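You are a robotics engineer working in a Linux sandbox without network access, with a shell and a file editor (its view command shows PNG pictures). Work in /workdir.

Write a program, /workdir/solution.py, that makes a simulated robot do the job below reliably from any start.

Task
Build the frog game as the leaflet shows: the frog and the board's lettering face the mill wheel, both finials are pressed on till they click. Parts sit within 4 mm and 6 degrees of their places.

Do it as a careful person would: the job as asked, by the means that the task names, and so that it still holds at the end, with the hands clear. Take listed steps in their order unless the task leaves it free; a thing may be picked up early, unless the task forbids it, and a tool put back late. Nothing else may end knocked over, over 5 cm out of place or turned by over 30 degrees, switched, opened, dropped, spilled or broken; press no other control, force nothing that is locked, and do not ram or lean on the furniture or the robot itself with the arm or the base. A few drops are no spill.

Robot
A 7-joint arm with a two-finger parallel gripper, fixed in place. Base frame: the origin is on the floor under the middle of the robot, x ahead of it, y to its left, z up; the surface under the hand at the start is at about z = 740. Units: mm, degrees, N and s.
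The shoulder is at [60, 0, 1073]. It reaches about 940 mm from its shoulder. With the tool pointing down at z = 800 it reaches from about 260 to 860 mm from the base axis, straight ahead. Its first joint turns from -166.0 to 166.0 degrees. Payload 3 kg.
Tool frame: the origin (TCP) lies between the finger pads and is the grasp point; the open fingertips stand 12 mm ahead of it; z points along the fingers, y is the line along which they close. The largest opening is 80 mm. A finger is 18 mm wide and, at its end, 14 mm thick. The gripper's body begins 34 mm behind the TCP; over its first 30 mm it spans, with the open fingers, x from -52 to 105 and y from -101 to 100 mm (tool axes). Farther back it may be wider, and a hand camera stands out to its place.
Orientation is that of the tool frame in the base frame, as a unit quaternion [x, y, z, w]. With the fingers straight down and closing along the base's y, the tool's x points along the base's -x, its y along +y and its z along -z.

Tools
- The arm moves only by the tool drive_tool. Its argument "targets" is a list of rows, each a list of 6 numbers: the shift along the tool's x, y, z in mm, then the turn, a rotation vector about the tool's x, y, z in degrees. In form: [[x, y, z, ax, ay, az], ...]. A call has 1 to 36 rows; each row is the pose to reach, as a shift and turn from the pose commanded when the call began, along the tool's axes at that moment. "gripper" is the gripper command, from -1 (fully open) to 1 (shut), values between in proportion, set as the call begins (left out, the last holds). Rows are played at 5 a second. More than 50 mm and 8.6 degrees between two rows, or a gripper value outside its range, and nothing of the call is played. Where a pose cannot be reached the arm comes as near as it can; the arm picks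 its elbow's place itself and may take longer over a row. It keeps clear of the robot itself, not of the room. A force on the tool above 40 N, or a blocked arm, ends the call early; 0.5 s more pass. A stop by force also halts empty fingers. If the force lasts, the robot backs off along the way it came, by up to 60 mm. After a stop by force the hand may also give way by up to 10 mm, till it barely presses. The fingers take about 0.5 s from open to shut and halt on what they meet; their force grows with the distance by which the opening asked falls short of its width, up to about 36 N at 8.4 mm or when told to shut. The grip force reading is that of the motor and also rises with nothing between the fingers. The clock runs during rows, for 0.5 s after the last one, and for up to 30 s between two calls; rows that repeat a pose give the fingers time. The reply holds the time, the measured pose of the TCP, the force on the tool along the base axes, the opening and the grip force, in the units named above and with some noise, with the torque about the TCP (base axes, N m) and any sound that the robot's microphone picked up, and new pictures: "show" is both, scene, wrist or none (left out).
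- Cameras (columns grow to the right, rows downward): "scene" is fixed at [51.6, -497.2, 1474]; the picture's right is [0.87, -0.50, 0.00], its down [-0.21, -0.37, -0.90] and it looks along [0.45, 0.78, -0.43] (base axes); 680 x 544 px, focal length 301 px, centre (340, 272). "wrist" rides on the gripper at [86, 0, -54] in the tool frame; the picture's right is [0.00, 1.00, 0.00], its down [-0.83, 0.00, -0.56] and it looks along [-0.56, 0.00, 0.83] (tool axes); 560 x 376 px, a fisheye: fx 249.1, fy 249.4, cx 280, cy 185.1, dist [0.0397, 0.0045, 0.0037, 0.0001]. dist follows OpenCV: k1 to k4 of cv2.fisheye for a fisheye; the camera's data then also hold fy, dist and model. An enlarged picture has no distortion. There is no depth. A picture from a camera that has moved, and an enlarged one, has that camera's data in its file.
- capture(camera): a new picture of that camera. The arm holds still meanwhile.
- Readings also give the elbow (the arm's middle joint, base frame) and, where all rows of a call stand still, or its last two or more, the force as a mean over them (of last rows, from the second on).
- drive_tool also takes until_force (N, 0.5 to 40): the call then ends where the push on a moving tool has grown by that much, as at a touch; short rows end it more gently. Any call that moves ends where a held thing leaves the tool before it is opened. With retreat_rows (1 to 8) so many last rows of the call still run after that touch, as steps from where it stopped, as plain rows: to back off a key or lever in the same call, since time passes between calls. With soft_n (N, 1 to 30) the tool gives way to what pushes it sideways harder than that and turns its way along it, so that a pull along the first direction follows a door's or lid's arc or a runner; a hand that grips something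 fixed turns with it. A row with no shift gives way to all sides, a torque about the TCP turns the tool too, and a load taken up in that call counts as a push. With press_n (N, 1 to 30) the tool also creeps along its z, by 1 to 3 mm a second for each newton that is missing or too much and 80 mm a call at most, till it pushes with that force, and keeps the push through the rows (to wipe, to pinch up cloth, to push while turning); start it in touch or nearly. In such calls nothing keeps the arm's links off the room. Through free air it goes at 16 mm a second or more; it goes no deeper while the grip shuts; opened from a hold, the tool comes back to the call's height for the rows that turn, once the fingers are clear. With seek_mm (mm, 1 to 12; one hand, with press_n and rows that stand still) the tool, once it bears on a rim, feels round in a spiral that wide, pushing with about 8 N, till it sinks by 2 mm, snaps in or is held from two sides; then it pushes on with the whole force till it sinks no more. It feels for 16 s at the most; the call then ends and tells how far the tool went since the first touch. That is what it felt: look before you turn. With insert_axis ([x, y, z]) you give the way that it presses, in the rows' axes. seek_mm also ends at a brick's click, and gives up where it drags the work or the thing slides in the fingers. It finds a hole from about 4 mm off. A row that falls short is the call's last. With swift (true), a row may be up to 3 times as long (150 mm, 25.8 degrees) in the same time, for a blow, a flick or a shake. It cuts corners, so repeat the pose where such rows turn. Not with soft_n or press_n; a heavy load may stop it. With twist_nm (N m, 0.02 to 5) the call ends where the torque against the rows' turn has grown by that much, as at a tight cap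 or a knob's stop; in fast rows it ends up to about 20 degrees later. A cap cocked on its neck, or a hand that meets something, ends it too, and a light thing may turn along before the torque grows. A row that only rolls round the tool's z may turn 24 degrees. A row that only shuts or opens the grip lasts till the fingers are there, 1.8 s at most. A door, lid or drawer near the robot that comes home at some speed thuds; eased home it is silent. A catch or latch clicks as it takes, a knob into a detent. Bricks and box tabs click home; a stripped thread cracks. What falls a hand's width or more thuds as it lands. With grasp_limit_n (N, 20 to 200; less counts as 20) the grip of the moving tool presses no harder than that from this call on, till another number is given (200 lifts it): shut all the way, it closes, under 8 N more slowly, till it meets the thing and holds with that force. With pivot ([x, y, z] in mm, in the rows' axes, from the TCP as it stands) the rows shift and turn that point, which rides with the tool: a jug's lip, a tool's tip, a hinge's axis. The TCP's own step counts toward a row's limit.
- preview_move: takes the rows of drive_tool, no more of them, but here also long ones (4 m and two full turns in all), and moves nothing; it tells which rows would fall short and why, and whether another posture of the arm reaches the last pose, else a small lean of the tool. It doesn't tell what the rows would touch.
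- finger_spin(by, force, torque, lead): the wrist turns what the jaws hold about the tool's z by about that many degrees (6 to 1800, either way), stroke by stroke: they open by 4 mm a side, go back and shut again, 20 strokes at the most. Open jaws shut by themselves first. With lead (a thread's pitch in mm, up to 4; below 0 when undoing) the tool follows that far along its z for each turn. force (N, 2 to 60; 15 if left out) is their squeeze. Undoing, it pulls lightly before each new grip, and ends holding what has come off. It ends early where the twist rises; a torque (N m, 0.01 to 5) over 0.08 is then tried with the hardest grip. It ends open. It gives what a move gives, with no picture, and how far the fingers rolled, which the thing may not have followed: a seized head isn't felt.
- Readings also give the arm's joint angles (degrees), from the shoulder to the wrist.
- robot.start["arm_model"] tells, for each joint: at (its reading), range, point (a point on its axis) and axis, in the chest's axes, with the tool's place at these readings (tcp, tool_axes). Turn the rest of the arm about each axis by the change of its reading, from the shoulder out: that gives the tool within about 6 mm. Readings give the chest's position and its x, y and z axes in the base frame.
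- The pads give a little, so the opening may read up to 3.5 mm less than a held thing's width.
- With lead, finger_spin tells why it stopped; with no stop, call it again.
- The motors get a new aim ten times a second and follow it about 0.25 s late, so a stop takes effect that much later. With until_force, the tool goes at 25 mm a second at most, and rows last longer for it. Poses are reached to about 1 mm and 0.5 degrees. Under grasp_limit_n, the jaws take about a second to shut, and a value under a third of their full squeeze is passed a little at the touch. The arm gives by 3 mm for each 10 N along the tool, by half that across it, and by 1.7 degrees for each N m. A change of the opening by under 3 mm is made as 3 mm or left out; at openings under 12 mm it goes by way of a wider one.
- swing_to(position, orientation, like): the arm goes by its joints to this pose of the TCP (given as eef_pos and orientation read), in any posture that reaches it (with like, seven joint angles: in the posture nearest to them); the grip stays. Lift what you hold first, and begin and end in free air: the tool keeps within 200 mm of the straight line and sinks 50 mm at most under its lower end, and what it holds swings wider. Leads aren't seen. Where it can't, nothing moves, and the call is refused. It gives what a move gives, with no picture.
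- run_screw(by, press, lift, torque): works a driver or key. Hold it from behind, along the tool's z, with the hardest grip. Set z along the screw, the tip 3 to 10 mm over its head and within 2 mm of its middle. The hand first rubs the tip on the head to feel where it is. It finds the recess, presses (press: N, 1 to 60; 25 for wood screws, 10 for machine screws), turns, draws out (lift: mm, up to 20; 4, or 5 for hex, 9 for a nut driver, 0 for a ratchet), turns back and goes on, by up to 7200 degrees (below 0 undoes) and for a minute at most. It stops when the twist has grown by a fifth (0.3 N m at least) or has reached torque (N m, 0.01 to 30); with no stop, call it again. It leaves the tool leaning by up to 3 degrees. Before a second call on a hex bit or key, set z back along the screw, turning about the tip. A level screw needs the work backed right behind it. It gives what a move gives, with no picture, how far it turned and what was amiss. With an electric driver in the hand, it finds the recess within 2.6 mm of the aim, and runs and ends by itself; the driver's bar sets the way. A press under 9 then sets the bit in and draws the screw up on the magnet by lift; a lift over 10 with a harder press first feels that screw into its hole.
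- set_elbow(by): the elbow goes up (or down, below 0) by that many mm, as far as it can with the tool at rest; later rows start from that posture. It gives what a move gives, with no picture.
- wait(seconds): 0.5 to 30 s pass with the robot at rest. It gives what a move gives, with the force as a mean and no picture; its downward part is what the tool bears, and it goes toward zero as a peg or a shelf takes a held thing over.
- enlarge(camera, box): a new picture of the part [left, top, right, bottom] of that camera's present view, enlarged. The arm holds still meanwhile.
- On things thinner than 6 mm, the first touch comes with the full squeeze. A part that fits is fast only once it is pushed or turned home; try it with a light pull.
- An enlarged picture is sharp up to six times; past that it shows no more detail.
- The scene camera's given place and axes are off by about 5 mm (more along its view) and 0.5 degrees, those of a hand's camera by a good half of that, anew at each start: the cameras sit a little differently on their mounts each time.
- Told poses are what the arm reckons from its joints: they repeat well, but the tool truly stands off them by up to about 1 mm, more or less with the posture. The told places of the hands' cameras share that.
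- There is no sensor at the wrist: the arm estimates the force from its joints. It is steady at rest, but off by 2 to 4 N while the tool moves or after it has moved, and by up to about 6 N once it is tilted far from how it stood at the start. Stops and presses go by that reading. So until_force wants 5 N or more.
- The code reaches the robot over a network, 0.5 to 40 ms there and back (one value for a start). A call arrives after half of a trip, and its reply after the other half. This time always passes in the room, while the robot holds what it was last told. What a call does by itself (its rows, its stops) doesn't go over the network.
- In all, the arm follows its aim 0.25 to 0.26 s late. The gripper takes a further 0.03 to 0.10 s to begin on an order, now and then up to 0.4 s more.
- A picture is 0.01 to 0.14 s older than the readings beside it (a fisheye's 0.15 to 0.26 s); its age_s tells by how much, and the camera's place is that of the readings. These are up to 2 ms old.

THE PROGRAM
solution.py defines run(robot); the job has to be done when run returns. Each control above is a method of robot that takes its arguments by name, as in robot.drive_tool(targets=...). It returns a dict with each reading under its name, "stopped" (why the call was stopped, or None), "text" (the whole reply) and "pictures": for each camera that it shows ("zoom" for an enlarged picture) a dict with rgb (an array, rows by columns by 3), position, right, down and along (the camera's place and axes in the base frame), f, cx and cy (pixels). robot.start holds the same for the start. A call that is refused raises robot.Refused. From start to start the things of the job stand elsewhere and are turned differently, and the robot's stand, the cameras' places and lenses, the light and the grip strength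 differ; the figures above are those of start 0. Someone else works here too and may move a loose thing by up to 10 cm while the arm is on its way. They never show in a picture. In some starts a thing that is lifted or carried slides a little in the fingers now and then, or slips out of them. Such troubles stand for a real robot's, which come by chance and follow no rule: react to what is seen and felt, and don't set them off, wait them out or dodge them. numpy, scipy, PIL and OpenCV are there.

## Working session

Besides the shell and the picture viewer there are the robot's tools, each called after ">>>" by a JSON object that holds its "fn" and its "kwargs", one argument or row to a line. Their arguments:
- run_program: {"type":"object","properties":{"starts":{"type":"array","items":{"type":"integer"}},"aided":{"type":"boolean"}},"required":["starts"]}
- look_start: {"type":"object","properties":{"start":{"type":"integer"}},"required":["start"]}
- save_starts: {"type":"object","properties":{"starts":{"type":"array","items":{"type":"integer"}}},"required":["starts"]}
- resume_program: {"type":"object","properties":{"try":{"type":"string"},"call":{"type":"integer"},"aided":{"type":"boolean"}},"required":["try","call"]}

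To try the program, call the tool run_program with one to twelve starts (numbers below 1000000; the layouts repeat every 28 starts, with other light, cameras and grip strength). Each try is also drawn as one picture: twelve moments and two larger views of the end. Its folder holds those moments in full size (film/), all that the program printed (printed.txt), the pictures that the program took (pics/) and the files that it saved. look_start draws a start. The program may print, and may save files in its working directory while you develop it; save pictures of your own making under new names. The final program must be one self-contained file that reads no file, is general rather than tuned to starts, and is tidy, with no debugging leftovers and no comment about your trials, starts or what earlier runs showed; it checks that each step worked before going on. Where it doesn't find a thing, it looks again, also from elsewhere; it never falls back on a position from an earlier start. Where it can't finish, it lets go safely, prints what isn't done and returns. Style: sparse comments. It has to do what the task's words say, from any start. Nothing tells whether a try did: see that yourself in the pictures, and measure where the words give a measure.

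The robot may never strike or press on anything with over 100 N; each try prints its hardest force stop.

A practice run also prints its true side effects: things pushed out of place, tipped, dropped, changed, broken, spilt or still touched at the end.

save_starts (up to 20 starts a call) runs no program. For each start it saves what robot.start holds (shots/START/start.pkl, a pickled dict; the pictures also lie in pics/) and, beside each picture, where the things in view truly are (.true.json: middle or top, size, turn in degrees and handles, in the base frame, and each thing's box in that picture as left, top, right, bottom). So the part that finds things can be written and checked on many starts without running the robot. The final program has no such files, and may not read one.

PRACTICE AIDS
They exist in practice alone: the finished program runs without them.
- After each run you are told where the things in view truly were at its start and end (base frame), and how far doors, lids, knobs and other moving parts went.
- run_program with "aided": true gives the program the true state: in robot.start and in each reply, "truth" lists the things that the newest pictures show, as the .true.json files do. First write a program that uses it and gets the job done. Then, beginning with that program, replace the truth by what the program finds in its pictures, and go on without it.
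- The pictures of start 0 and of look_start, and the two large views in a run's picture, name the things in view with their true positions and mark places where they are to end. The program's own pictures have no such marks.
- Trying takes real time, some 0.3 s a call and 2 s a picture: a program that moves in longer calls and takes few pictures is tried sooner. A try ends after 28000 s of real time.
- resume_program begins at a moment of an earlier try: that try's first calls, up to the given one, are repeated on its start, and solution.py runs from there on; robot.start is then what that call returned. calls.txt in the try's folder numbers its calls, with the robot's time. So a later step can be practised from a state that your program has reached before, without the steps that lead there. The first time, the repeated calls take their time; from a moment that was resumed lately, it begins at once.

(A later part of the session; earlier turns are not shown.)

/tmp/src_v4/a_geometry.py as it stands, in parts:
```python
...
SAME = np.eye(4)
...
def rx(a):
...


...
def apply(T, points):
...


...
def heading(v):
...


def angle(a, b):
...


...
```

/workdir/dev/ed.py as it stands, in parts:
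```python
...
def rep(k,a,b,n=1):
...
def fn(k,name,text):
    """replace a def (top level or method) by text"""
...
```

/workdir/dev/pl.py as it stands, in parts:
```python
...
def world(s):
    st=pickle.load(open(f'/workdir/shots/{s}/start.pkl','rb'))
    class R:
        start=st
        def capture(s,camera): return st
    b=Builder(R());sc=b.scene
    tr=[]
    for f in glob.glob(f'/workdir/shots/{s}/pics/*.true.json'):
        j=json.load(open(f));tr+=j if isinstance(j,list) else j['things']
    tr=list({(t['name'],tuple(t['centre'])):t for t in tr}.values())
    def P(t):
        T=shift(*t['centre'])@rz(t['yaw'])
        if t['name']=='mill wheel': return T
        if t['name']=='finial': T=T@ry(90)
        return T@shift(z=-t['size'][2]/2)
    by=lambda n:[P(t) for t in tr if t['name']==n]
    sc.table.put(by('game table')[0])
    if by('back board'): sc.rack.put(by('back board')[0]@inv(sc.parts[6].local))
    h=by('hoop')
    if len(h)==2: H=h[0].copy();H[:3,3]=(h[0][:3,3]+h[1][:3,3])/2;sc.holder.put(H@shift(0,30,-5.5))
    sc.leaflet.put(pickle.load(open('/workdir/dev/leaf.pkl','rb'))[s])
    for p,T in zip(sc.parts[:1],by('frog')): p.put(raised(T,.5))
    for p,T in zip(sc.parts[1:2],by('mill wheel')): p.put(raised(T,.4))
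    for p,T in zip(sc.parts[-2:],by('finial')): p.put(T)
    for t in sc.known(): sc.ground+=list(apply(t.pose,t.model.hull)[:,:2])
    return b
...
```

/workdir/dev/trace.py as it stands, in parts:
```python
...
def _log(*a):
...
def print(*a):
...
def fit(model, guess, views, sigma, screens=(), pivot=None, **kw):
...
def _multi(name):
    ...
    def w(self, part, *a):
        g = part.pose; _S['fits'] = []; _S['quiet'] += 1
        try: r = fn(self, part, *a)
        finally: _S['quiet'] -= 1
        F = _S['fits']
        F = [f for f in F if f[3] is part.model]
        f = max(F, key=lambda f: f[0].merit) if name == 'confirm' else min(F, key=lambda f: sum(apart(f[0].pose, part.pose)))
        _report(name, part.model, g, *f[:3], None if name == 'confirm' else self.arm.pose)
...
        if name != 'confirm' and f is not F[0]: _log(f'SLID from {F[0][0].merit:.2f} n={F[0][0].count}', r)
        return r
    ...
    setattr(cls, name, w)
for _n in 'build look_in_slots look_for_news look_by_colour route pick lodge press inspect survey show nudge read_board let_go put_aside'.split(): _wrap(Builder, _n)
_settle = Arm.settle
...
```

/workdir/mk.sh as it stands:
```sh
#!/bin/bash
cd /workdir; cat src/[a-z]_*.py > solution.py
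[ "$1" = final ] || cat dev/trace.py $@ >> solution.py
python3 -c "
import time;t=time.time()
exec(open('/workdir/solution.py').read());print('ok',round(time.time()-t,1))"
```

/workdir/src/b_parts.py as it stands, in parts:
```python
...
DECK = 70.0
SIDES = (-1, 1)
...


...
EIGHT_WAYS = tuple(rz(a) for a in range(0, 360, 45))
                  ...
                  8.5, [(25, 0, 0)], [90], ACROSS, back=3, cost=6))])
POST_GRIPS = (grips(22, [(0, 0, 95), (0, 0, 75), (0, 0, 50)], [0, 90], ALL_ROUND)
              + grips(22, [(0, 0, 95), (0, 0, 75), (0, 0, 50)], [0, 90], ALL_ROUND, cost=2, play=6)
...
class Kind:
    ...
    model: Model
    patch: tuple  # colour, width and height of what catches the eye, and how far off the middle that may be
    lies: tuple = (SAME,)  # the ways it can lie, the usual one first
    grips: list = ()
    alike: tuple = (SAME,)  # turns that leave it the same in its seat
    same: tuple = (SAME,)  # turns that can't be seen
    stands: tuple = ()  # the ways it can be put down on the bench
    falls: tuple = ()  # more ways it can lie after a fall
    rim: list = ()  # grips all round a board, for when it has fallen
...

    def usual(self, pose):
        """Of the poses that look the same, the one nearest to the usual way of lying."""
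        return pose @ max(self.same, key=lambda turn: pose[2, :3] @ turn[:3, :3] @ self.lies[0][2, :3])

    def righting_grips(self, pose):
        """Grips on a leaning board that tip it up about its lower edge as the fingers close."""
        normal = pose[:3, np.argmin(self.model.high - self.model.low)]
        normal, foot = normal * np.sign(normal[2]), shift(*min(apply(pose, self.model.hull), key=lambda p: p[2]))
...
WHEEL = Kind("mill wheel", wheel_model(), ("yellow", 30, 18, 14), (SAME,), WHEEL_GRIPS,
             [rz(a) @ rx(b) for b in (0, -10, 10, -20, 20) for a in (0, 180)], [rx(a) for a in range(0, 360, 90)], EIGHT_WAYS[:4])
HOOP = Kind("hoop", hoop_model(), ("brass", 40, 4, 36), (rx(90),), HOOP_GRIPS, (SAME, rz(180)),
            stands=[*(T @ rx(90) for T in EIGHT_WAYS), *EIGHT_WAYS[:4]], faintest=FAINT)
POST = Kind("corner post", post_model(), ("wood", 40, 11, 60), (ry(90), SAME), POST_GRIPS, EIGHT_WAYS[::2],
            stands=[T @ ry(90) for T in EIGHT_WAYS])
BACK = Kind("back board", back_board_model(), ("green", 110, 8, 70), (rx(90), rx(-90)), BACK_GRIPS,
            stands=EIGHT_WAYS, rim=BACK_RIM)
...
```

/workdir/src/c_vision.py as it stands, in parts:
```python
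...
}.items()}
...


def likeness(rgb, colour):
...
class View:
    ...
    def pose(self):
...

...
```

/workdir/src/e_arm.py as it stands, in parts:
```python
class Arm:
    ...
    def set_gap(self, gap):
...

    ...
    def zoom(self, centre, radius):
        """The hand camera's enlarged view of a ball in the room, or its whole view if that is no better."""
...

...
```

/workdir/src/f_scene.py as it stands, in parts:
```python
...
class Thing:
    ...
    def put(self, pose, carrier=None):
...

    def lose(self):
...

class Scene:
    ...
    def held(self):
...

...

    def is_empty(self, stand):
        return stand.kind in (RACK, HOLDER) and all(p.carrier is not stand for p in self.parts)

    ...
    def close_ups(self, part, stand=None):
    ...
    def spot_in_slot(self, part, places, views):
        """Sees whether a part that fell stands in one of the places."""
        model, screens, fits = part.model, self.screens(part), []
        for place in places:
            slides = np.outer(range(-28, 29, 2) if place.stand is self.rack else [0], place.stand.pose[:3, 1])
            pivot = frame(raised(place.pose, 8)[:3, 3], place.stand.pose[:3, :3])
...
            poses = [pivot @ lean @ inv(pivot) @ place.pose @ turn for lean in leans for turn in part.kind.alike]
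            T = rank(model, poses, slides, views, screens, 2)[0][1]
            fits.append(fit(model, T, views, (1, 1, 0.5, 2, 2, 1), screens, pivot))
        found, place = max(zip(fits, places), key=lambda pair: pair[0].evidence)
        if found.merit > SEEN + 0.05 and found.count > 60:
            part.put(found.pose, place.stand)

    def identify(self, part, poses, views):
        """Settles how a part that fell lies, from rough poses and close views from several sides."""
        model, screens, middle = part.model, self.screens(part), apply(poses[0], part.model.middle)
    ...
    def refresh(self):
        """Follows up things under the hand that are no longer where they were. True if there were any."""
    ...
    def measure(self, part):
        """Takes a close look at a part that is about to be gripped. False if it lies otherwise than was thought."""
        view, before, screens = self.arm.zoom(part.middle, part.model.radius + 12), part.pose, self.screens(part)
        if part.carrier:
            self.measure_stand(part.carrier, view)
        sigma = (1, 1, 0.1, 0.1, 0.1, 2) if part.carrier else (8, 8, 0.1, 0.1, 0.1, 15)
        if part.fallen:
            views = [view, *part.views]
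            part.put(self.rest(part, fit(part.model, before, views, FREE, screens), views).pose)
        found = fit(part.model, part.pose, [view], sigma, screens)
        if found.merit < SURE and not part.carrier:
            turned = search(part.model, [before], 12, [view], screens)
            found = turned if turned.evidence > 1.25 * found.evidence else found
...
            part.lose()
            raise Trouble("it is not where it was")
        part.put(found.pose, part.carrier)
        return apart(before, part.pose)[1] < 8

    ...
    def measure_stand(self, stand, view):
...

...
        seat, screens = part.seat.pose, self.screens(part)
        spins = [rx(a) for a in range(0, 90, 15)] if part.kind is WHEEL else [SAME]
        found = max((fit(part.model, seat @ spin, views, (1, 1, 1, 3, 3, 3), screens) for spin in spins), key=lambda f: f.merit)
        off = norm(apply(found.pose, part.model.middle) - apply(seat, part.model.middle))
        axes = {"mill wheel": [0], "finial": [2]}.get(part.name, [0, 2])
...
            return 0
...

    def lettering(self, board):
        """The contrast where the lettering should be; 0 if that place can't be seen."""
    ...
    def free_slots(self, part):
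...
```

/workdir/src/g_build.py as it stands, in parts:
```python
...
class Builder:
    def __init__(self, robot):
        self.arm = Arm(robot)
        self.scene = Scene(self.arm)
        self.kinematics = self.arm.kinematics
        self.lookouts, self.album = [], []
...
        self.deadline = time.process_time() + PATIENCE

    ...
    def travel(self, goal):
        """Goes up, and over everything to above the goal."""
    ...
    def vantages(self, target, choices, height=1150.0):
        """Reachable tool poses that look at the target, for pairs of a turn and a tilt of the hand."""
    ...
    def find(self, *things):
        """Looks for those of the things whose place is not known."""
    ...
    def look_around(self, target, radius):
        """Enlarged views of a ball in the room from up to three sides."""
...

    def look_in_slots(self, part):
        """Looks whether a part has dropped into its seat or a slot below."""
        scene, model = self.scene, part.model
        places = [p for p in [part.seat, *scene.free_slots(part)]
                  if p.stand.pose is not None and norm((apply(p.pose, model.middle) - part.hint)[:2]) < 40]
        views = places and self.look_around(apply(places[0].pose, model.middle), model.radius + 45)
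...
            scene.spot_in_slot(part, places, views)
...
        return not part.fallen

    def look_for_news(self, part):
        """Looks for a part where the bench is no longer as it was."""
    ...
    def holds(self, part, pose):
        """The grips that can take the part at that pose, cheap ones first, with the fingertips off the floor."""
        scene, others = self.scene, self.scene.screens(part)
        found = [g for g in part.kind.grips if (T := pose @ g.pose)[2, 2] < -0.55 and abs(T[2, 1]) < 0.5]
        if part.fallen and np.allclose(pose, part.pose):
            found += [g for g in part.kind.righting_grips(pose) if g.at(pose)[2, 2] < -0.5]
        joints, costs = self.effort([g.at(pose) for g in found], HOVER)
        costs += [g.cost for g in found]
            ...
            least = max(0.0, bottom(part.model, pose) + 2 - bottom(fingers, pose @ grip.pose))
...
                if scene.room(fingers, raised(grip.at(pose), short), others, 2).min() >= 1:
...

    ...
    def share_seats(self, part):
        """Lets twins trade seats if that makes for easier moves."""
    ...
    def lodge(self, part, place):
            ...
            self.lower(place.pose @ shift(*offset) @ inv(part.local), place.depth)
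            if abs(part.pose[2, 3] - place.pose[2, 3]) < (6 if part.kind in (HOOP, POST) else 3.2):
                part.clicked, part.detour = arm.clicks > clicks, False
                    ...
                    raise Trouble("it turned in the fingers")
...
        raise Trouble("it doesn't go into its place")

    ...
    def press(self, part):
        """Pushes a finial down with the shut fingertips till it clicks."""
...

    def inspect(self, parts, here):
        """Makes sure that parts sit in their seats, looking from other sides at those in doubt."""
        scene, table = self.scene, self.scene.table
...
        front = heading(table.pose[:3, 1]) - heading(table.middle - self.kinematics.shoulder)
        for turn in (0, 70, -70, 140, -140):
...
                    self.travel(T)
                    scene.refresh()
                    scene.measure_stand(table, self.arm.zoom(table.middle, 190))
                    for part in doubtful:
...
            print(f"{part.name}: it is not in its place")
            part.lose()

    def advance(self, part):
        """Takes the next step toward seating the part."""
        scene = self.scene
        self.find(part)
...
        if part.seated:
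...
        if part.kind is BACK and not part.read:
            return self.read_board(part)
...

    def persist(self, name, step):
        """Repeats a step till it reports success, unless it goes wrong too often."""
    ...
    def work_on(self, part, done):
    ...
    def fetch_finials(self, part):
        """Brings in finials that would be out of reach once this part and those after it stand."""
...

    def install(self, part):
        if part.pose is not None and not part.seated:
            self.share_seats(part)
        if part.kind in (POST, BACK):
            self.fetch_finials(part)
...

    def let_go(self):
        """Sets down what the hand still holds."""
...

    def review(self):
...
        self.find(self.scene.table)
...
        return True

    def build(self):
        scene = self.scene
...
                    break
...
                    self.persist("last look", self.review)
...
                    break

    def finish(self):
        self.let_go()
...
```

```bash
cd /workdir && cat > /tmp/e.py <<'EOF'
import sys;sys.path.insert(0,'/workdir/dev')
from ed import *
rep('b','(0, 0, 97)','(0, 0, 95)',3)
fn('f','confirm','''
    def confirm(self, part, views):
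        """1 if the views clearly show the part in its seat, a half if faintly, else 0."""
        seat, screens = part.seat.pose, self.screens(part)
        spins = [rx(a) for a in range(0, 90, 15)] if part.kind is WHEEL else [SAME]
        found = max((fit(part.model, seat @ spin, views, (1, 1, 1, 3, 3, 3), screens) for spin in spins), key=lambda f: f.merit)
        off = norm(apply(found.pose, part.model.middle) - apply(seat, part.model.middle))
        axes = {"mill wheel": [0], "finial": [2]}.get(part.name, [0, 2])
        if found.merit < part.kind.faintest or off > 3.5 or any(angle(found.pose[:3, k], seat[:3, k]) > 5 for k in axes):
            return 0
        return 1 if found.merit > part.kind.faintest + 0.13 else 0.5
''')
rep('f','''        if found.merit < (FAINT if part.kind in (HOOP, POST) and not part.carrier else SEEN):''','''        if found.merit < (FAINT if part.kind is POST and not part.carrier else part.kind.faintest):''')
rep('c','''LEVEL, FREE = (8, 8, 0.5, 0.1, 0.1, 10), (8, 8, 8, 12, 12, 12)
FAINT, SEEN, SURE = 0.22, 0.3, 0.42
''','''LEVEL, FREE = (8, 8, 0.5, 0.1, 0.1, 10), (8, 8, 8, 12, 12, 12)  # priors on a shift and turn
''')
rep('b','''SIDES = (-1, 1)
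''','''SIDES = (-1, 1)
FAINT, SEEN, SURE = 0.22, 0.3, 0.42  # how well a model's outline matches a picture
''')
rep('b','''    rim: list = ()  # grips all round a board, for when it has fallen
''','''    rim: list = ()  # grips all round a board, for when it has fallen
    faintest: float = SEEN
''')
rep('b','''*EIGHT_WAYS[:4]])''','''*EIGHT_WAYS[:4]], faintest=FAINT)''')
rep('f','''            leans = [SAME] if place is part.seat else [turn(a) for turn in (rx, ry) for a in range(-15, 16, 3)]
''','''            leans = [turn(a) for turn in (rx, ry) for a in range(-15, 16, 3)]
''')
fn('g','look_in_slots','''
    def look_in_slots(self, part):
        """Looks whether a part has dropped into its seat or a slot below."""
        scene, model = self.scene, part.model
        places = [p for p in [part.seat, *scene.free_slots(part)]
                  if p.stand.pose is not None and norm((apply(p.pose, model.middle) - part.hint)[:2]) < 40]
        views = places and self.look_around(apply(places[0].pose, model.middle), model.radius + 45)
        if views and places[0] is not part.seat:
            scene.spot_in_slot(part, places, views)
        elif views and scene.confirm(part, views):
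            part.put(part.seat.pose, part.seat.stand)
        part.fallen = part.pose is None
        return not part.fallen
''')
rep('f','''            part.put(found.pose, place.stand)
            part.fallen = False
        return not part.fallen
''','''            part.put(found.pose, place.stand)
''')
fn('g','inspect','''
    def inspect(self, parts, here):
        """Makes sure that parts sit in their seats, looking from other sides at those in doubt."""
        scene, table = self.scene, self.scene.table
        trust = {part: here and scene.confirm(part, scene.close_ups(part)) for part in parts}
        front = heading(table.pose[:3, 1]) - heading(table.middle - self.kinematics.shoulder)
        for turn in (0, 70, -70, 140, -140):
            if doubtful := [part for part in parts if trust[part] < 1]:
                choices = [(front + turn + a, tilt) for a in (0, 25, -25) for tilt in (0, 12, -12)]
                for T in self.vantages(np.mean([part.middle for part in doubtful], axis=0), choices, 1130)[:1]:
                    self.travel(T)
                    scene.refresh()
                    scene.measure_stand(table, self.arm.zoom(table.middle, 190))
                    for part in doubtful:
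                        trust[part] += scene.confirm(part, scene.close_ups(part))
        for part in [part for part in reversed(parts) if trust[part] < 1]:
            print(f"{part.name}: it is not in its place")
            part.lose()
''')
rep('g','''            for short in np.arange(least, 11.5, 2.5):''','''            for short in np.arange(least, 3.5 if part.kind is WHEEL else 11.5, 2.5):''')
rep('g','''place.pose[2, 3]) < 3.2:''','''place.pose[2, 3]) < (6 if part.kind in (HOOP, POST) else 3.2):''')
rep('g','''        self.find(part)
        if part.seated:''','''        self.find(part)
        if self.upset and not scene.held():
            return self.review()
        if part.seated:''')
rep('g','''            return self.press(part)
''','''            return part.done or self.press(part)
''')
rep('g','''        self.lookouts, self.album = [], []
''','''        self.lookouts, self.album = [], []
        self.upset = False  # whether something may have knocked what is built
''')
rep('g','''            part.lose()
            self.arm.set_gap(80 if''','''            part.lose()
            self.upset = True
            self.arm.set_gap(80 if''')
rep('g','''        part.detour = not part.detour
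''','''        part.detour, self.upset = not part.detour, True
''')
fn('g','install','''
    def install(self, part):
        if part.pose is not None and not part.seated:
            self.share_seats(part)
        if part.kind in (POST, BACK):
            self.fetch_finials(part)
        return self.work_on(part, lambda: self.scene.due() is not part)
''')
fn('g','review','''
    def review(self):
        """Checks all that is built so far."""
        self.find(self.scene.table)
        self.inspect([part for part in self.scene.parts if part.seated], here=False)
        self.upset = False
        return True
''')
fn('g','build','''
    def build(self):
        scene = self.scene
        if self.persist("survey", self.survey):
            for _ in range(2 * len(scene.parts)):
                if not self.install(scene.due()):
                    break
                if not scene.due():
                    self.persist("last look", self.review)
                if not scene.due():
                    break
''')
rep('f','''    def is_empty(self, stand):''','''    def due(self):
        """The first part in the leaflet's order that is not yet in place."""
        return next((p for p in self.parts if not p.done), None)

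    def is_empty(self, stand):''')
rep('dev/trace.py',"if name == 'confirm' and not r: _log('UNCONFIRMED')","if name == 'confirm' and r < 1: _log('UNCONFIRMED', r)")
EOF
python3 /tmp/e.py; ./mk.sh; cd dev; (timeout 570 python3 pl.py 0 1 4 5 6 7 8 9 >/tmp/o1 2>&1 &) ; timeout 570 python3 pl.py 10 11 12 13 14 15 16 17 26; cat /tmp/o1
```

```text
[0] ok 1.1
10: fr1:0 mi1:0 ho0:10 ho3:28 co1:0 ASIDE fi21:37[w36>None 90 24s] co1:0 ba0:0 si1:8 si0:0 fi14:27[w26>None 90 24s] fi3:51 fi3:40
11: fr1:0 mi1:0 ho0:10 ho3:28 co1:0 co1:0 ba0:0 si1:8 si0:0 fi8:35 fi3:51
12: fr1:0 mi1:0 ho0:10 ho3:28 co1:0 co1:0 ba0:0 si1:8 si1:8 fi4:35 fi3:51
13: fr2:0 mi1:0 ho0:10 ho3:28 co1:24 co1:0 ba17:24[w8>None 0 5s] ba1:16 si1:8 si1:16 fi8:35 fi4:51
14: fr1:0 mi2:35 ho0:10 ho3:28 co1:0 co1:24 ba2:24 si1:8 si2:16[w8>board rack 0 19s] si1:0 fi3:45 fi14:0[w26>None 90 20s] fi3:51
15: fr2:0 mi1:0 ho0:10 ho3:28 co2:12 co1:24 ba0:0 si1:8 si0:0 fi6:35 fi3:40
16: fr3:0 mi1:0 ho0:10 ho3:28 co1:0 co1:0 ba0:0 si1:8 si0:0 fi3:51 fi3:40
17: fr1:0 mi1:0 ho0:10 ho3:28 co1:0 co1:24 ba0:8 si1:8 si0:8 fi15:17[w26>None 90 21s] fi3:51 fi3:51
26: fr1:0 mi1:12 ho0:10 ho3:28 co2:12 co1:24 ba0:0 si3:16 si1:0 fi14:20[w26>None 90 33s] fi4:35 fi3:45
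 0: fr1:0 mi1:0 ho0:10 ho3:28 ASIDE fi DRAG25(45s) fi19:17[w36>None 90 26s] co1:0 co1:24 ba0:8 si1:0 si1:8 fi3:51 fi13:0[w26>None 90 19s] fi3:51
 1: fr1:0 mi1:0 ho0:10 ho3:28 co1:0 co1:0 ba0:0 si1:8 si1:8 fi3:51 fi3:51
 4: fr1:0 mi1:0 ho0:10 ho3:28 co1:0 co1:0 ba1:16 si1:0 si0:0 fi4:35 fi3:40
 5: fr2:24 mi1:0 ho0:10 ho3:28 co1:0 co1:0 ba0:0 si5:24L si0:0 fi3:51 fi4:35
 6: fr1:0 mi1:0 ho0:10 ho3:28 co1:0 co1:24 ba1:16 si6:4L si0:0 fi4:35 fi8:35
 7: fr2:0 mi1:0 ho0:10 ho3:28 co1:0 co1:0 ba0:0 si1:8 si0:0 fi3:51 fi3:35
 8: fr1:0 mi1:0 ho0:10 ho3:28 co1:0 co1:0 ba0:0 si1:8 si0:0 fi3:40 fi3:51
 9: fr1:0 mi1:0 ho0:10 ho3:28 co1:0 co1:0 ba0:0 si3:0 si1:8 fi3:51 fi8:46
```

>>> {"fn": "run_program", "kwargs": {
  "starts": [83,89,90,91,92,93,94,95],
  "aided": true
}}

```text
start 83: the program ran to its end; ended at 600 s after 525 calls; force stops 0; side effects: none; picture: runs/032_start83/film.png
truly, at the start (base frame, mm): game table middle [356.0, 536.0, 791.0], turned -35.0 degrees; corner post middle [613.0, 464.0, 808.0], turned -29.0 degrees; hoop middle [595.0, 411.0, 779.0], turned -29.0 degrees; corner post middle [665.0, 435.0, 808.0], turned -29.0 degrees; hoop middle [674.0, 367.0, 779.0], turned -29.0 degrees; back board middle [101.0, 769.0, 807.0], turned 40.0 degrees; side board middle [134.0, 729.0, 794.0], turned -50.0 degrees; side board middle [168.0, 689.0, 794.0], turned -50.0 degrees; frog middle [716.0, 235.0, 777.0], turned -157.0 degrees; mill wheel middle [625.0, 184.0, 754.0], turned -115.0 degrees; finial middle [479.0, 263.0, 754.0], turned -154.0 degrees; finial middle [614.0, 276.0, 754.0], turned -163.0 degrees
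truly, at the end (base frame, mm): game table middle [356.0, 536.0, 791.0], turned -35.0 degrees; corner post middle [300.0, 687.0, 853.0], turned 55.0 degrees; hoop middle [259.0, 537.0, 823.0], turned -35.0 degrees; corner post middle [517.0, 536.0, 853.0], turned -35.0 degrees; hoop middle [391.0, 446.0, 823.0], turned -35.0 degrees; back board middle [408.0, 612.0, 869.0], turned -35.0 degrees; side board middle [464.0, 460.0, 856.0], turned -35.0 degrees; side board middle [248.0, 612.0, 856.0], turned -35.0 degrees; frog middle [378.0, 568.0, 847.0], turned -35.0 degrees; mill wheel middle [324.0, 491.0, 833.0], turned -35.0 degrees; finial middle [300.0, 687.0, 923.0], turned -5.0 degrees; finial middle [517.0, 536.0, 923.0], turned -36.0 degrees; board rack middle [133.0, 731.0, 753.0], turned -49.0 degrees; leaflet middle [657.0, 759.0, 873.0], turned -27.0 degrees
[340] side board: it slipped out of the fingers
[525] The frog game is built.
[525] end 600s real 757s cpu 79s

start 89: the program ran to its end; ended at 586 s after 504 calls; force stops 0; side effects: none; picture: runs/032_start89/film.png
truly, at the start (base frame, mm): game table middle [297.0, 532.0, 791.0], turned 44.0 degrees; corner post middle [599.0, 424.0, 808.0], turned -48.0 degrees; hoop middle [565.0, 379.0, 779.0], turned -48.0 degrees; corner post middle [639.0, 379.0, 808.0], turned -48.0 degrees; hoop middle [625.0, 312.0, 779.0], turned -48.0 degrees; back board middle [132.0, 762.0, 807.0], turned 24.0 degrees; side board middle [153.0, 715.0, 794.0], turned -66.0 degrees; side board middle [174.0, 667.0, 794.0], turned -66.0 degrees; frog middle [519.0, 481.0, 777.0], turned 72.0 degrees; mill wheel middle [555.0, 68.0, 754.0], turned -87.0 degrees; finial middle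 [515.0, 166.0, 754.0], turned 154.0 degrees; finial middle [676.0, 237.0, 754.0], turned 165.0 degrees; post holder middle [617.0, 366.0, 751.0], turned -48.0 degrees
truly, at the end (base frame, mm): game table middle [297.0, 532.0, 791.0], turned 44.0 degrees; corner post middle [138.0, 507.0, 853.0], turned 44.0 degrees; hoop middle [277.0, 438.0, 823.0], turned -136.0 degrees; corner post middle [328.0, 690.0, 853.0], turned -46.0 degrees; hoop middle [392.0, 549.0, 823.0], turned 44.0 degrees; back board middle [233.0, 598.0, 869.0], turned 44.0 degrees; side board middle [392.0, 624.0, 856.0], turned 44.0 degrees; side board middle [202.0, 441.0, 856.0], turned 44.0 degrees; frog middle [270.0, 560.0, 847.0], turned 44.0 degrees; mill wheel middle [334.0, 493.0, 833.0], turned -136.0 degrees; finial middle [328.0, 690.0, 923.0], turned -15.0 degrees; finial middle [138.0, 507.0, 923.0], turned 75.0 degrees; board rack middle [153.0, 714.0, 753.0], turned -66.0 degrees; leaflet middle [625.0, 667.0, 873.0], turned -35.0 degrees
[504] The frog game is built.
[504] end 586s real 735s cpu 76s

start 90: the program ran to its end; ended at 605 s after 524 calls; force stops 0; side effects: none; picture: runs/032_start90/film.png
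truly, at the start (base frame, mm): game table middle [382.0, 575.0, 791.0], turned 27.0 degrees; corner post middle [673.0, 467.0, 808.0], turned -46.0 degrees; hoop middle [641.0, 422.0, 779.0], turned -46.0 degrees; corner post middle [715.0, 424.0, 808.0], turned -46.0 degrees; hoop middle [703.0, 357.0, 779.0], turned -46.0 degrees; back board middle [174.0, 804.0, 807.0], turned 29.0 degrees; side board middle [200.0, 758.0, 794.0], turned -61.0 degrees; side board middle [225.0, 713.0, 794.0], turned -61.0 degrees; frog middle [558.0, 207.0, 777.0], turned 54.0 degrees; mill wheel middle [752.0, 199.0, 754.0], turned -31.0 degrees; finial middle [664.0, 270.0, 754.0], turned -157.0 degrees; finial middle [439.0, 348.0, 754.0], turned 82.0 degrees; post holder middle [694.0, 410.0, 751.0], turned -46.0 degrees
truly, at the end (base frame, mm): game table middle [382.0, 575.0, 791.0], turned 27.0 degrees; corner post middle [222.0, 598.0, 853.0], turned -153.0 degrees; hoop middle [335.0, 491.0, 823.0], turned -153.0 degrees; corner post middle [458.0, 717.0, 853.0], turned 27.0 degrees; hoop middle [477.0, 563.0, 823.0], turned -153.0 degrees; back board middle [341.0, 657.0, 869.0], turned 27.0 degrees; side board middle [500.0, 634.0, 856.0], turned 27.0 degrees; side board middle [264.0, 516.0, 856.0], turned 27.0 degrees; frog middle [364.0, 611.0, 847.0], turned 27.0 degrees; mill wheel middle [407.0, 528.0, 833.0], turned 26.0 degrees; finial middle [222.0, 598.0, 923.0], turned -18.0 degrees; finial middle [458.0, 717.0, 923.0], turned -62.0 degrees; leaflet middle [574.0, 849.0, 873.0], turned -48.0 degrees; post holder middle [694.0, 410.0, 751.0], turned -46.0 degrees
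[419] finial: the fingers did not close on it
[524] The frog game is built.
[524] end 605s real 767s cpu 74s

start 91: the program ran to its end; ended at 579 s after 498 calls; force stops 0; side effects: none; picture: runs/032_start91/film.png
truly, at the start (base frame, mm): game table middle [354.0, 464.0, 791.0], turned -54.0 degrees; corner post middle [514.0, 292.0, 808.0], turned -38.0 degrees; hoop middle [488.0, 243.0, 779.0], turned -38.0 degrees; corner post middle [561.0, 256.0, 808.0], turned -38.0 degrees; hoop middle [559.0, 188.0, 779.0], turned -38.0 degrees; back board middle [85.0, 666.0, 807.0], turned 78.0 degrees; side board middle [136.0, 655.0, 794.0], turned -12.0 degrees; side board middle [187.0, 644.0, 794.0], turned -12.0 degrees; frog middle [260.0, 290.0, 777.0], turned 81.0 degrees; mill wheel middle [761.0, 185.0, 754.0], turned 131.0 degrees; finial middle [587.0, 69.0, 754.0], turned -77.0 degrees; finial middle [490.0, 120.0, 754.0], turned 129.0 degrees; board rack middle [136.0, 655.0, 753.0], turned -12.0 degrees
truly, at the end (base frame, mm): game table middle [354.0, 464.0, 791.0], turned -54.0 degrees; corner post middle [351.0, 625.0, 853.0], turned -144.0 degrees; hoop middle [263.0, 497.0, 823.0], turned 127.0 degrees; corner post middle [507.0, 412.0, 853.0], turned -54.0 degrees; hoop middle [358.0, 367.0, 823.0], turned -54.0 degrees; back board middle [429.0, 518.0, 869.0], turned -54.0 degrees; side board middle [432.0, 357.0, 856.0], turned -54.0 degrees; side board middle [277.0, 571.0, 856.0], turned -54.0 degrees; frog middle [386.0, 487.0, 847.0], turned -54.0 degrees; mill wheel middle [311.0, 432.0, 833.0], turned -54.0 degrees; finial middle [507.0, 412.0, 923.0], turned -55.0 degrees; finial middle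 [351.0, 625.0, 923.0], turned -102.0 degrees; leaflet middle [562.0, 663.0, 873.0], turned -56.0 degrees; board rack middle [136.0, 655.0, 753.0], turned -12.0 degrees; post holder middle [542.0, 239.0, 751.0], turned -38.0 degrees
[53] frog: it is not where it was
[498] The frog game is built.
[498] end 579s real 762s cpu 72s

start 92: the program ran to its end; ended at 548 s after 477 calls; force stops 0; side effects: none; picture: runs/032_start92/film.png
truly, at the start (base frame, mm): game table middle [419.0, 462.0, 791.0], turned 28.0 degrees; corner post middle [654.0, 365.0, 808.0], turned -29.0 degrees; hoop middle [636.0, 312.0, 779.0], turned -29.0 degrees; corner post middle [707.0, 336.0, 808.0], turned -29.0 degrees; hoop middle [715.0, 268.0, 779.0], turned -29.0 degrees; back board middle [201.0, 719.0, 807.0], turned 73.0 degrees; side board middle [251.0, 704.0, 794.0], turned -17.0 degrees; side board middle [301.0, 688.0, 794.0], turned -17.0 degrees; frog middle [640.0, 181.0, 777.0], turned 85.0 degrees; mill wheel middle [566.0, 115.0, 754.0], turned -81.0 degrees; finial middle [470.0, 197.0, 754.0], turned 143.0 degrees; finial middle [626.0, 42.0, 754.0], turned 40.0 degrees; post holder middle [690.0, 316.0, 751.0], turned -29.0 degrees
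truly, at the end (base frame, mm): game table middle [419.0, 462.0, 791.0], turned 28.0 degrees; corner post middle [260.0, 481.0, 853.0], turned 118.0 degrees; hoop middle [374.0, 376.0, 823.0], turned -152.0 degrees; corner post middle [493.0, 605.0, 853.0], turned -62.0 degrees; hoop middle [515.0, 451.0, 823.0], turned 28.0 degrees; back board middle [376.0, 543.0, 869.0], turned 28.0 degrees; side board middle [536.0, 524.0, 856.0], turned 28.0 degrees; side board middle [303.0, 400.0, 856.0], turned 28.0 degrees; frog middle [401.0, 496.0, 847.0], turned 28.0 degrees; mill wheel middle [445.0, 414.0, 833.0], turned -152.0 degrees; finial middle [493.0, 605.0, 923.0], turned -107.0 degrees; finial middle [260.0, 481.0, 923.0], turned 57.0 degrees; leaflet middle [698.0, 620.0, 873.0], turned -44.0 degrees; post holder middle [690.0, 316.0, 751.0], turned -29.0 degrees
[477] The frog game is built.
[477] end 548s real 706s cpu 66s

start 93: the program ran to its end; ended at 587 s after 510 calls; force stops 0; side effects: none; picture: runs/032_start93/film.png
truly, at the start (base frame, mm): game table middle [312.0, 621.0, 791.0], turned -140.0 degrees; corner post middle [548.0, 562.0, 808.0], turned -66.0 degrees; hoop middle [501.0, 531.0, 779.0], turned -66.0 degrees; corner post middle [572.0, 507.0, 808.0], turned -66.0 degrees; hoop middle [537.0, 448.0, 779.0], turned -66.0 degrees; back board middle [83.0, 791.0, 807.0], turned 50.0 degrees; side board middle [123.0, 758.0, 794.0], turned -40.0 degrees; side board middle [163.0, 725.0, 794.0], turned -40.0 degrees; frog middle [402.0, 426.0, 777.0], turned -178.0 degrees; mill wheel middle [602.0, 149.0, 754.0], turned -111.0 degrees; finial middle [551.0, 299.0, 754.0], turned -69.0 degrees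; finial middle [498.0, 342.0, 754.0], turned -126.0 degrees
truly, at the end (base frame, mm): game table middle [312.0, 621.0, 791.0], turned -140.0 degrees; corner post middle [472.0, 635.0, 853.0], turned 40.0 degrees; hoop middle [339.0, 714.0, 823.0], turned 40.0 degrees; corner post middle [270.0, 465.0, 853.0], turned 130.0 degrees; hoop middle [216.0, 611.0, 823.0], turned -139.0 degrees; back board middle [371.0, 551.0, 869.0], turned -140.0 degrees; side board middle [211.0, 536.0, 856.0], turned -140.0 degrees; side board middle [413.0, 705.0, 856.0], turned -140.0 degrees; frog middle [337.0, 591.0, 847.0], turned -140.0 degrees; mill wheel middle [277.0, 661.0, 833.0], turned -140.0 degrees; finial middle [472.0, 635.0, 923.0], turned -112.0 degrees; finial middle [270.0, 465.0, 923.0], turned -72.0 degrees; leaflet middle [555.0, 871.0, 873.0], turned -56.0 degrees; post holder middle [547.0, 501.0, 751.0], turned -66.0 degrees
[510] The frog game is built.
[510] end 587s real 734s cpu 70s

start 94: the program ran to its end; ended at 756 s after 598 calls; force stops 0; side effects: none; picture: runs/032_start94/film.png
truly, at the start (base frame, mm): game table middle [433.0, 502.0, 791.0], turned -100.0 degrees; corner post middle [699.0, 409.0, 808.0], turned -45.0 degrees; hoop middle [667.0, 363.0, 779.0], turned -45.0 degrees; corner post middle [742.0, 366.0, 808.0], turned -45.0 degrees; hoop middle [731.0, 299.0, 779.0], turned -45.0 degrees; back board middle [147.0, 731.0, 807.0], turned 64.0 degrees; side board middle [194.0, 708.0, 794.0], turned -26.0 degrees; side board middle [240.0, 685.0, 794.0], turned -26.0 degrees; frog middle [579.0, 243.0, 777.0], turned 56.0 degrees; mill wheel middle [668.0, 218.0, 754.0], turned -134.0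 degrees; finial middle [850.0, 272.0, 754.0], turned -21.0 degrees; finial middle [801.0, 488.0, 754.0], turned 94.0 degrees; board rack middle [194.0, 708.0, 753.0], turned -26.0 degrees
truly, at the end (base frame, mm): game table middle [433.0, 502.0, 791.0], turned -100.0 degrees; corner post middle [546.0, 617.0, 853.0], turned -10.0 degrees; hoop middle [393.0, 590.0, 823.0], turned 80.0 degrees; corner post middle [501.0, 356.0, 853.0], turned -100.0 degrees; hoop middle [366.0, 432.0, 823.0], turned -100.0 degrees; back board middle [523.0, 487.0, 869.0], turned -100.0 degrees; side board middle [411.0, 372.0, 856.0], turned -100.0 degrees; side board middle [456.0, 632.0, 856.0], turned -100.0 degrees; frog middle [471.0, 496.0, 847.0], turned -100.0 degrees; mill wheel middle [379.0, 511.0, 833.0], turned -100.0 degrees; finial middle [501.0, 356.0, 923.0], turned -109.0 degrees; finial middle [546.0, 617.0, 923.0], turned -25.0 degrees; leaflet middle [662.0, 751.0, 873.0], turned -34.0 degrees
[598] The frog game is built.
[598] end 756s real 957s cpu 129s

start 95: the program ran to its end; ended at 676 s after 571 calls; force stops 0; side effects: none; picture: runs/032_start95/film.png
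truly, at the start (base frame, mm): game table middle [390.0, 489.0, 791.0], turned 137.0 degrees; corner post middle [665.0, 375.0, 808.0], turned -41.0 degrees; hoop middle [636.0, 327.0, 779.0], turned -41.0 degrees; corner post middle [710.0, 335.0, 808.0], turned -41.0 degrees; hoop middle [704.0, 268.0, 779.0], turned -41.0 degrees; back board middle [136.0, 673.0, 807.0], turned 50.0 degrees; side board middle [177.0, 640.0, 794.0], turned -40.0 degrees; side board middle [217.0, 607.0, 794.0], turned -40.0 degrees; frog middle [600.0, 223.0, 777.0], turned -133.0 degrees; mill wheel middle [516.0, 281.0, 754.0], turned -45.0 degrees; finial middle [650.0, 160.0, 754.0], turned -152.0 degrees; finial middle [769.0, 156.0, 754.0], turned -85.0 degrees; board rack middle [177.0, 640.0, 753.0], turned -40.0 degrees
truly, at the end (base frame, mm): game table middle [390.0, 489.0, 791.0], turned 137.0 degrees; corner post middle [423.0, 331.0, 853.0], turned 47.0 degrees; hoop middle [485.0, 473.0, 823.0], turned 137.0 degrees; corner post middle [231.0, 513.0, 853.0], turned -133.0 degrees; hoop middle [369.0, 583.0, 823.0], turned -44.0 degrees; back board middle [327.0, 422.0, 869.0], turned 137.0 degrees; side board middle [294.0, 580.0, 856.0], turned 136.0 degrees; side board middle [486.0, 399.0, 856.0], turned 137.0 degrees; frog middle [363.0, 460.0, 847.0], turned 136.0 degrees; mill wheel middle [428.0, 528.0, 833.0], turned -44.0 degrees; finial middle [423.0, 331.0, 923.0], turned -42.0 degrees; finial middle [231.0, 513.0, 923.0], turned -73.0 degrees; board rack middle [177.0, 640.0, 753.0], turned -39.0 degrees; leaflet middle [587.0, 738.0, 873.0], turned -37.0 degrees
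[91] mill wheel: the fingers did not close on it
[571] The frog game is built.
[571] end 676s real 893s cpu 75s
```

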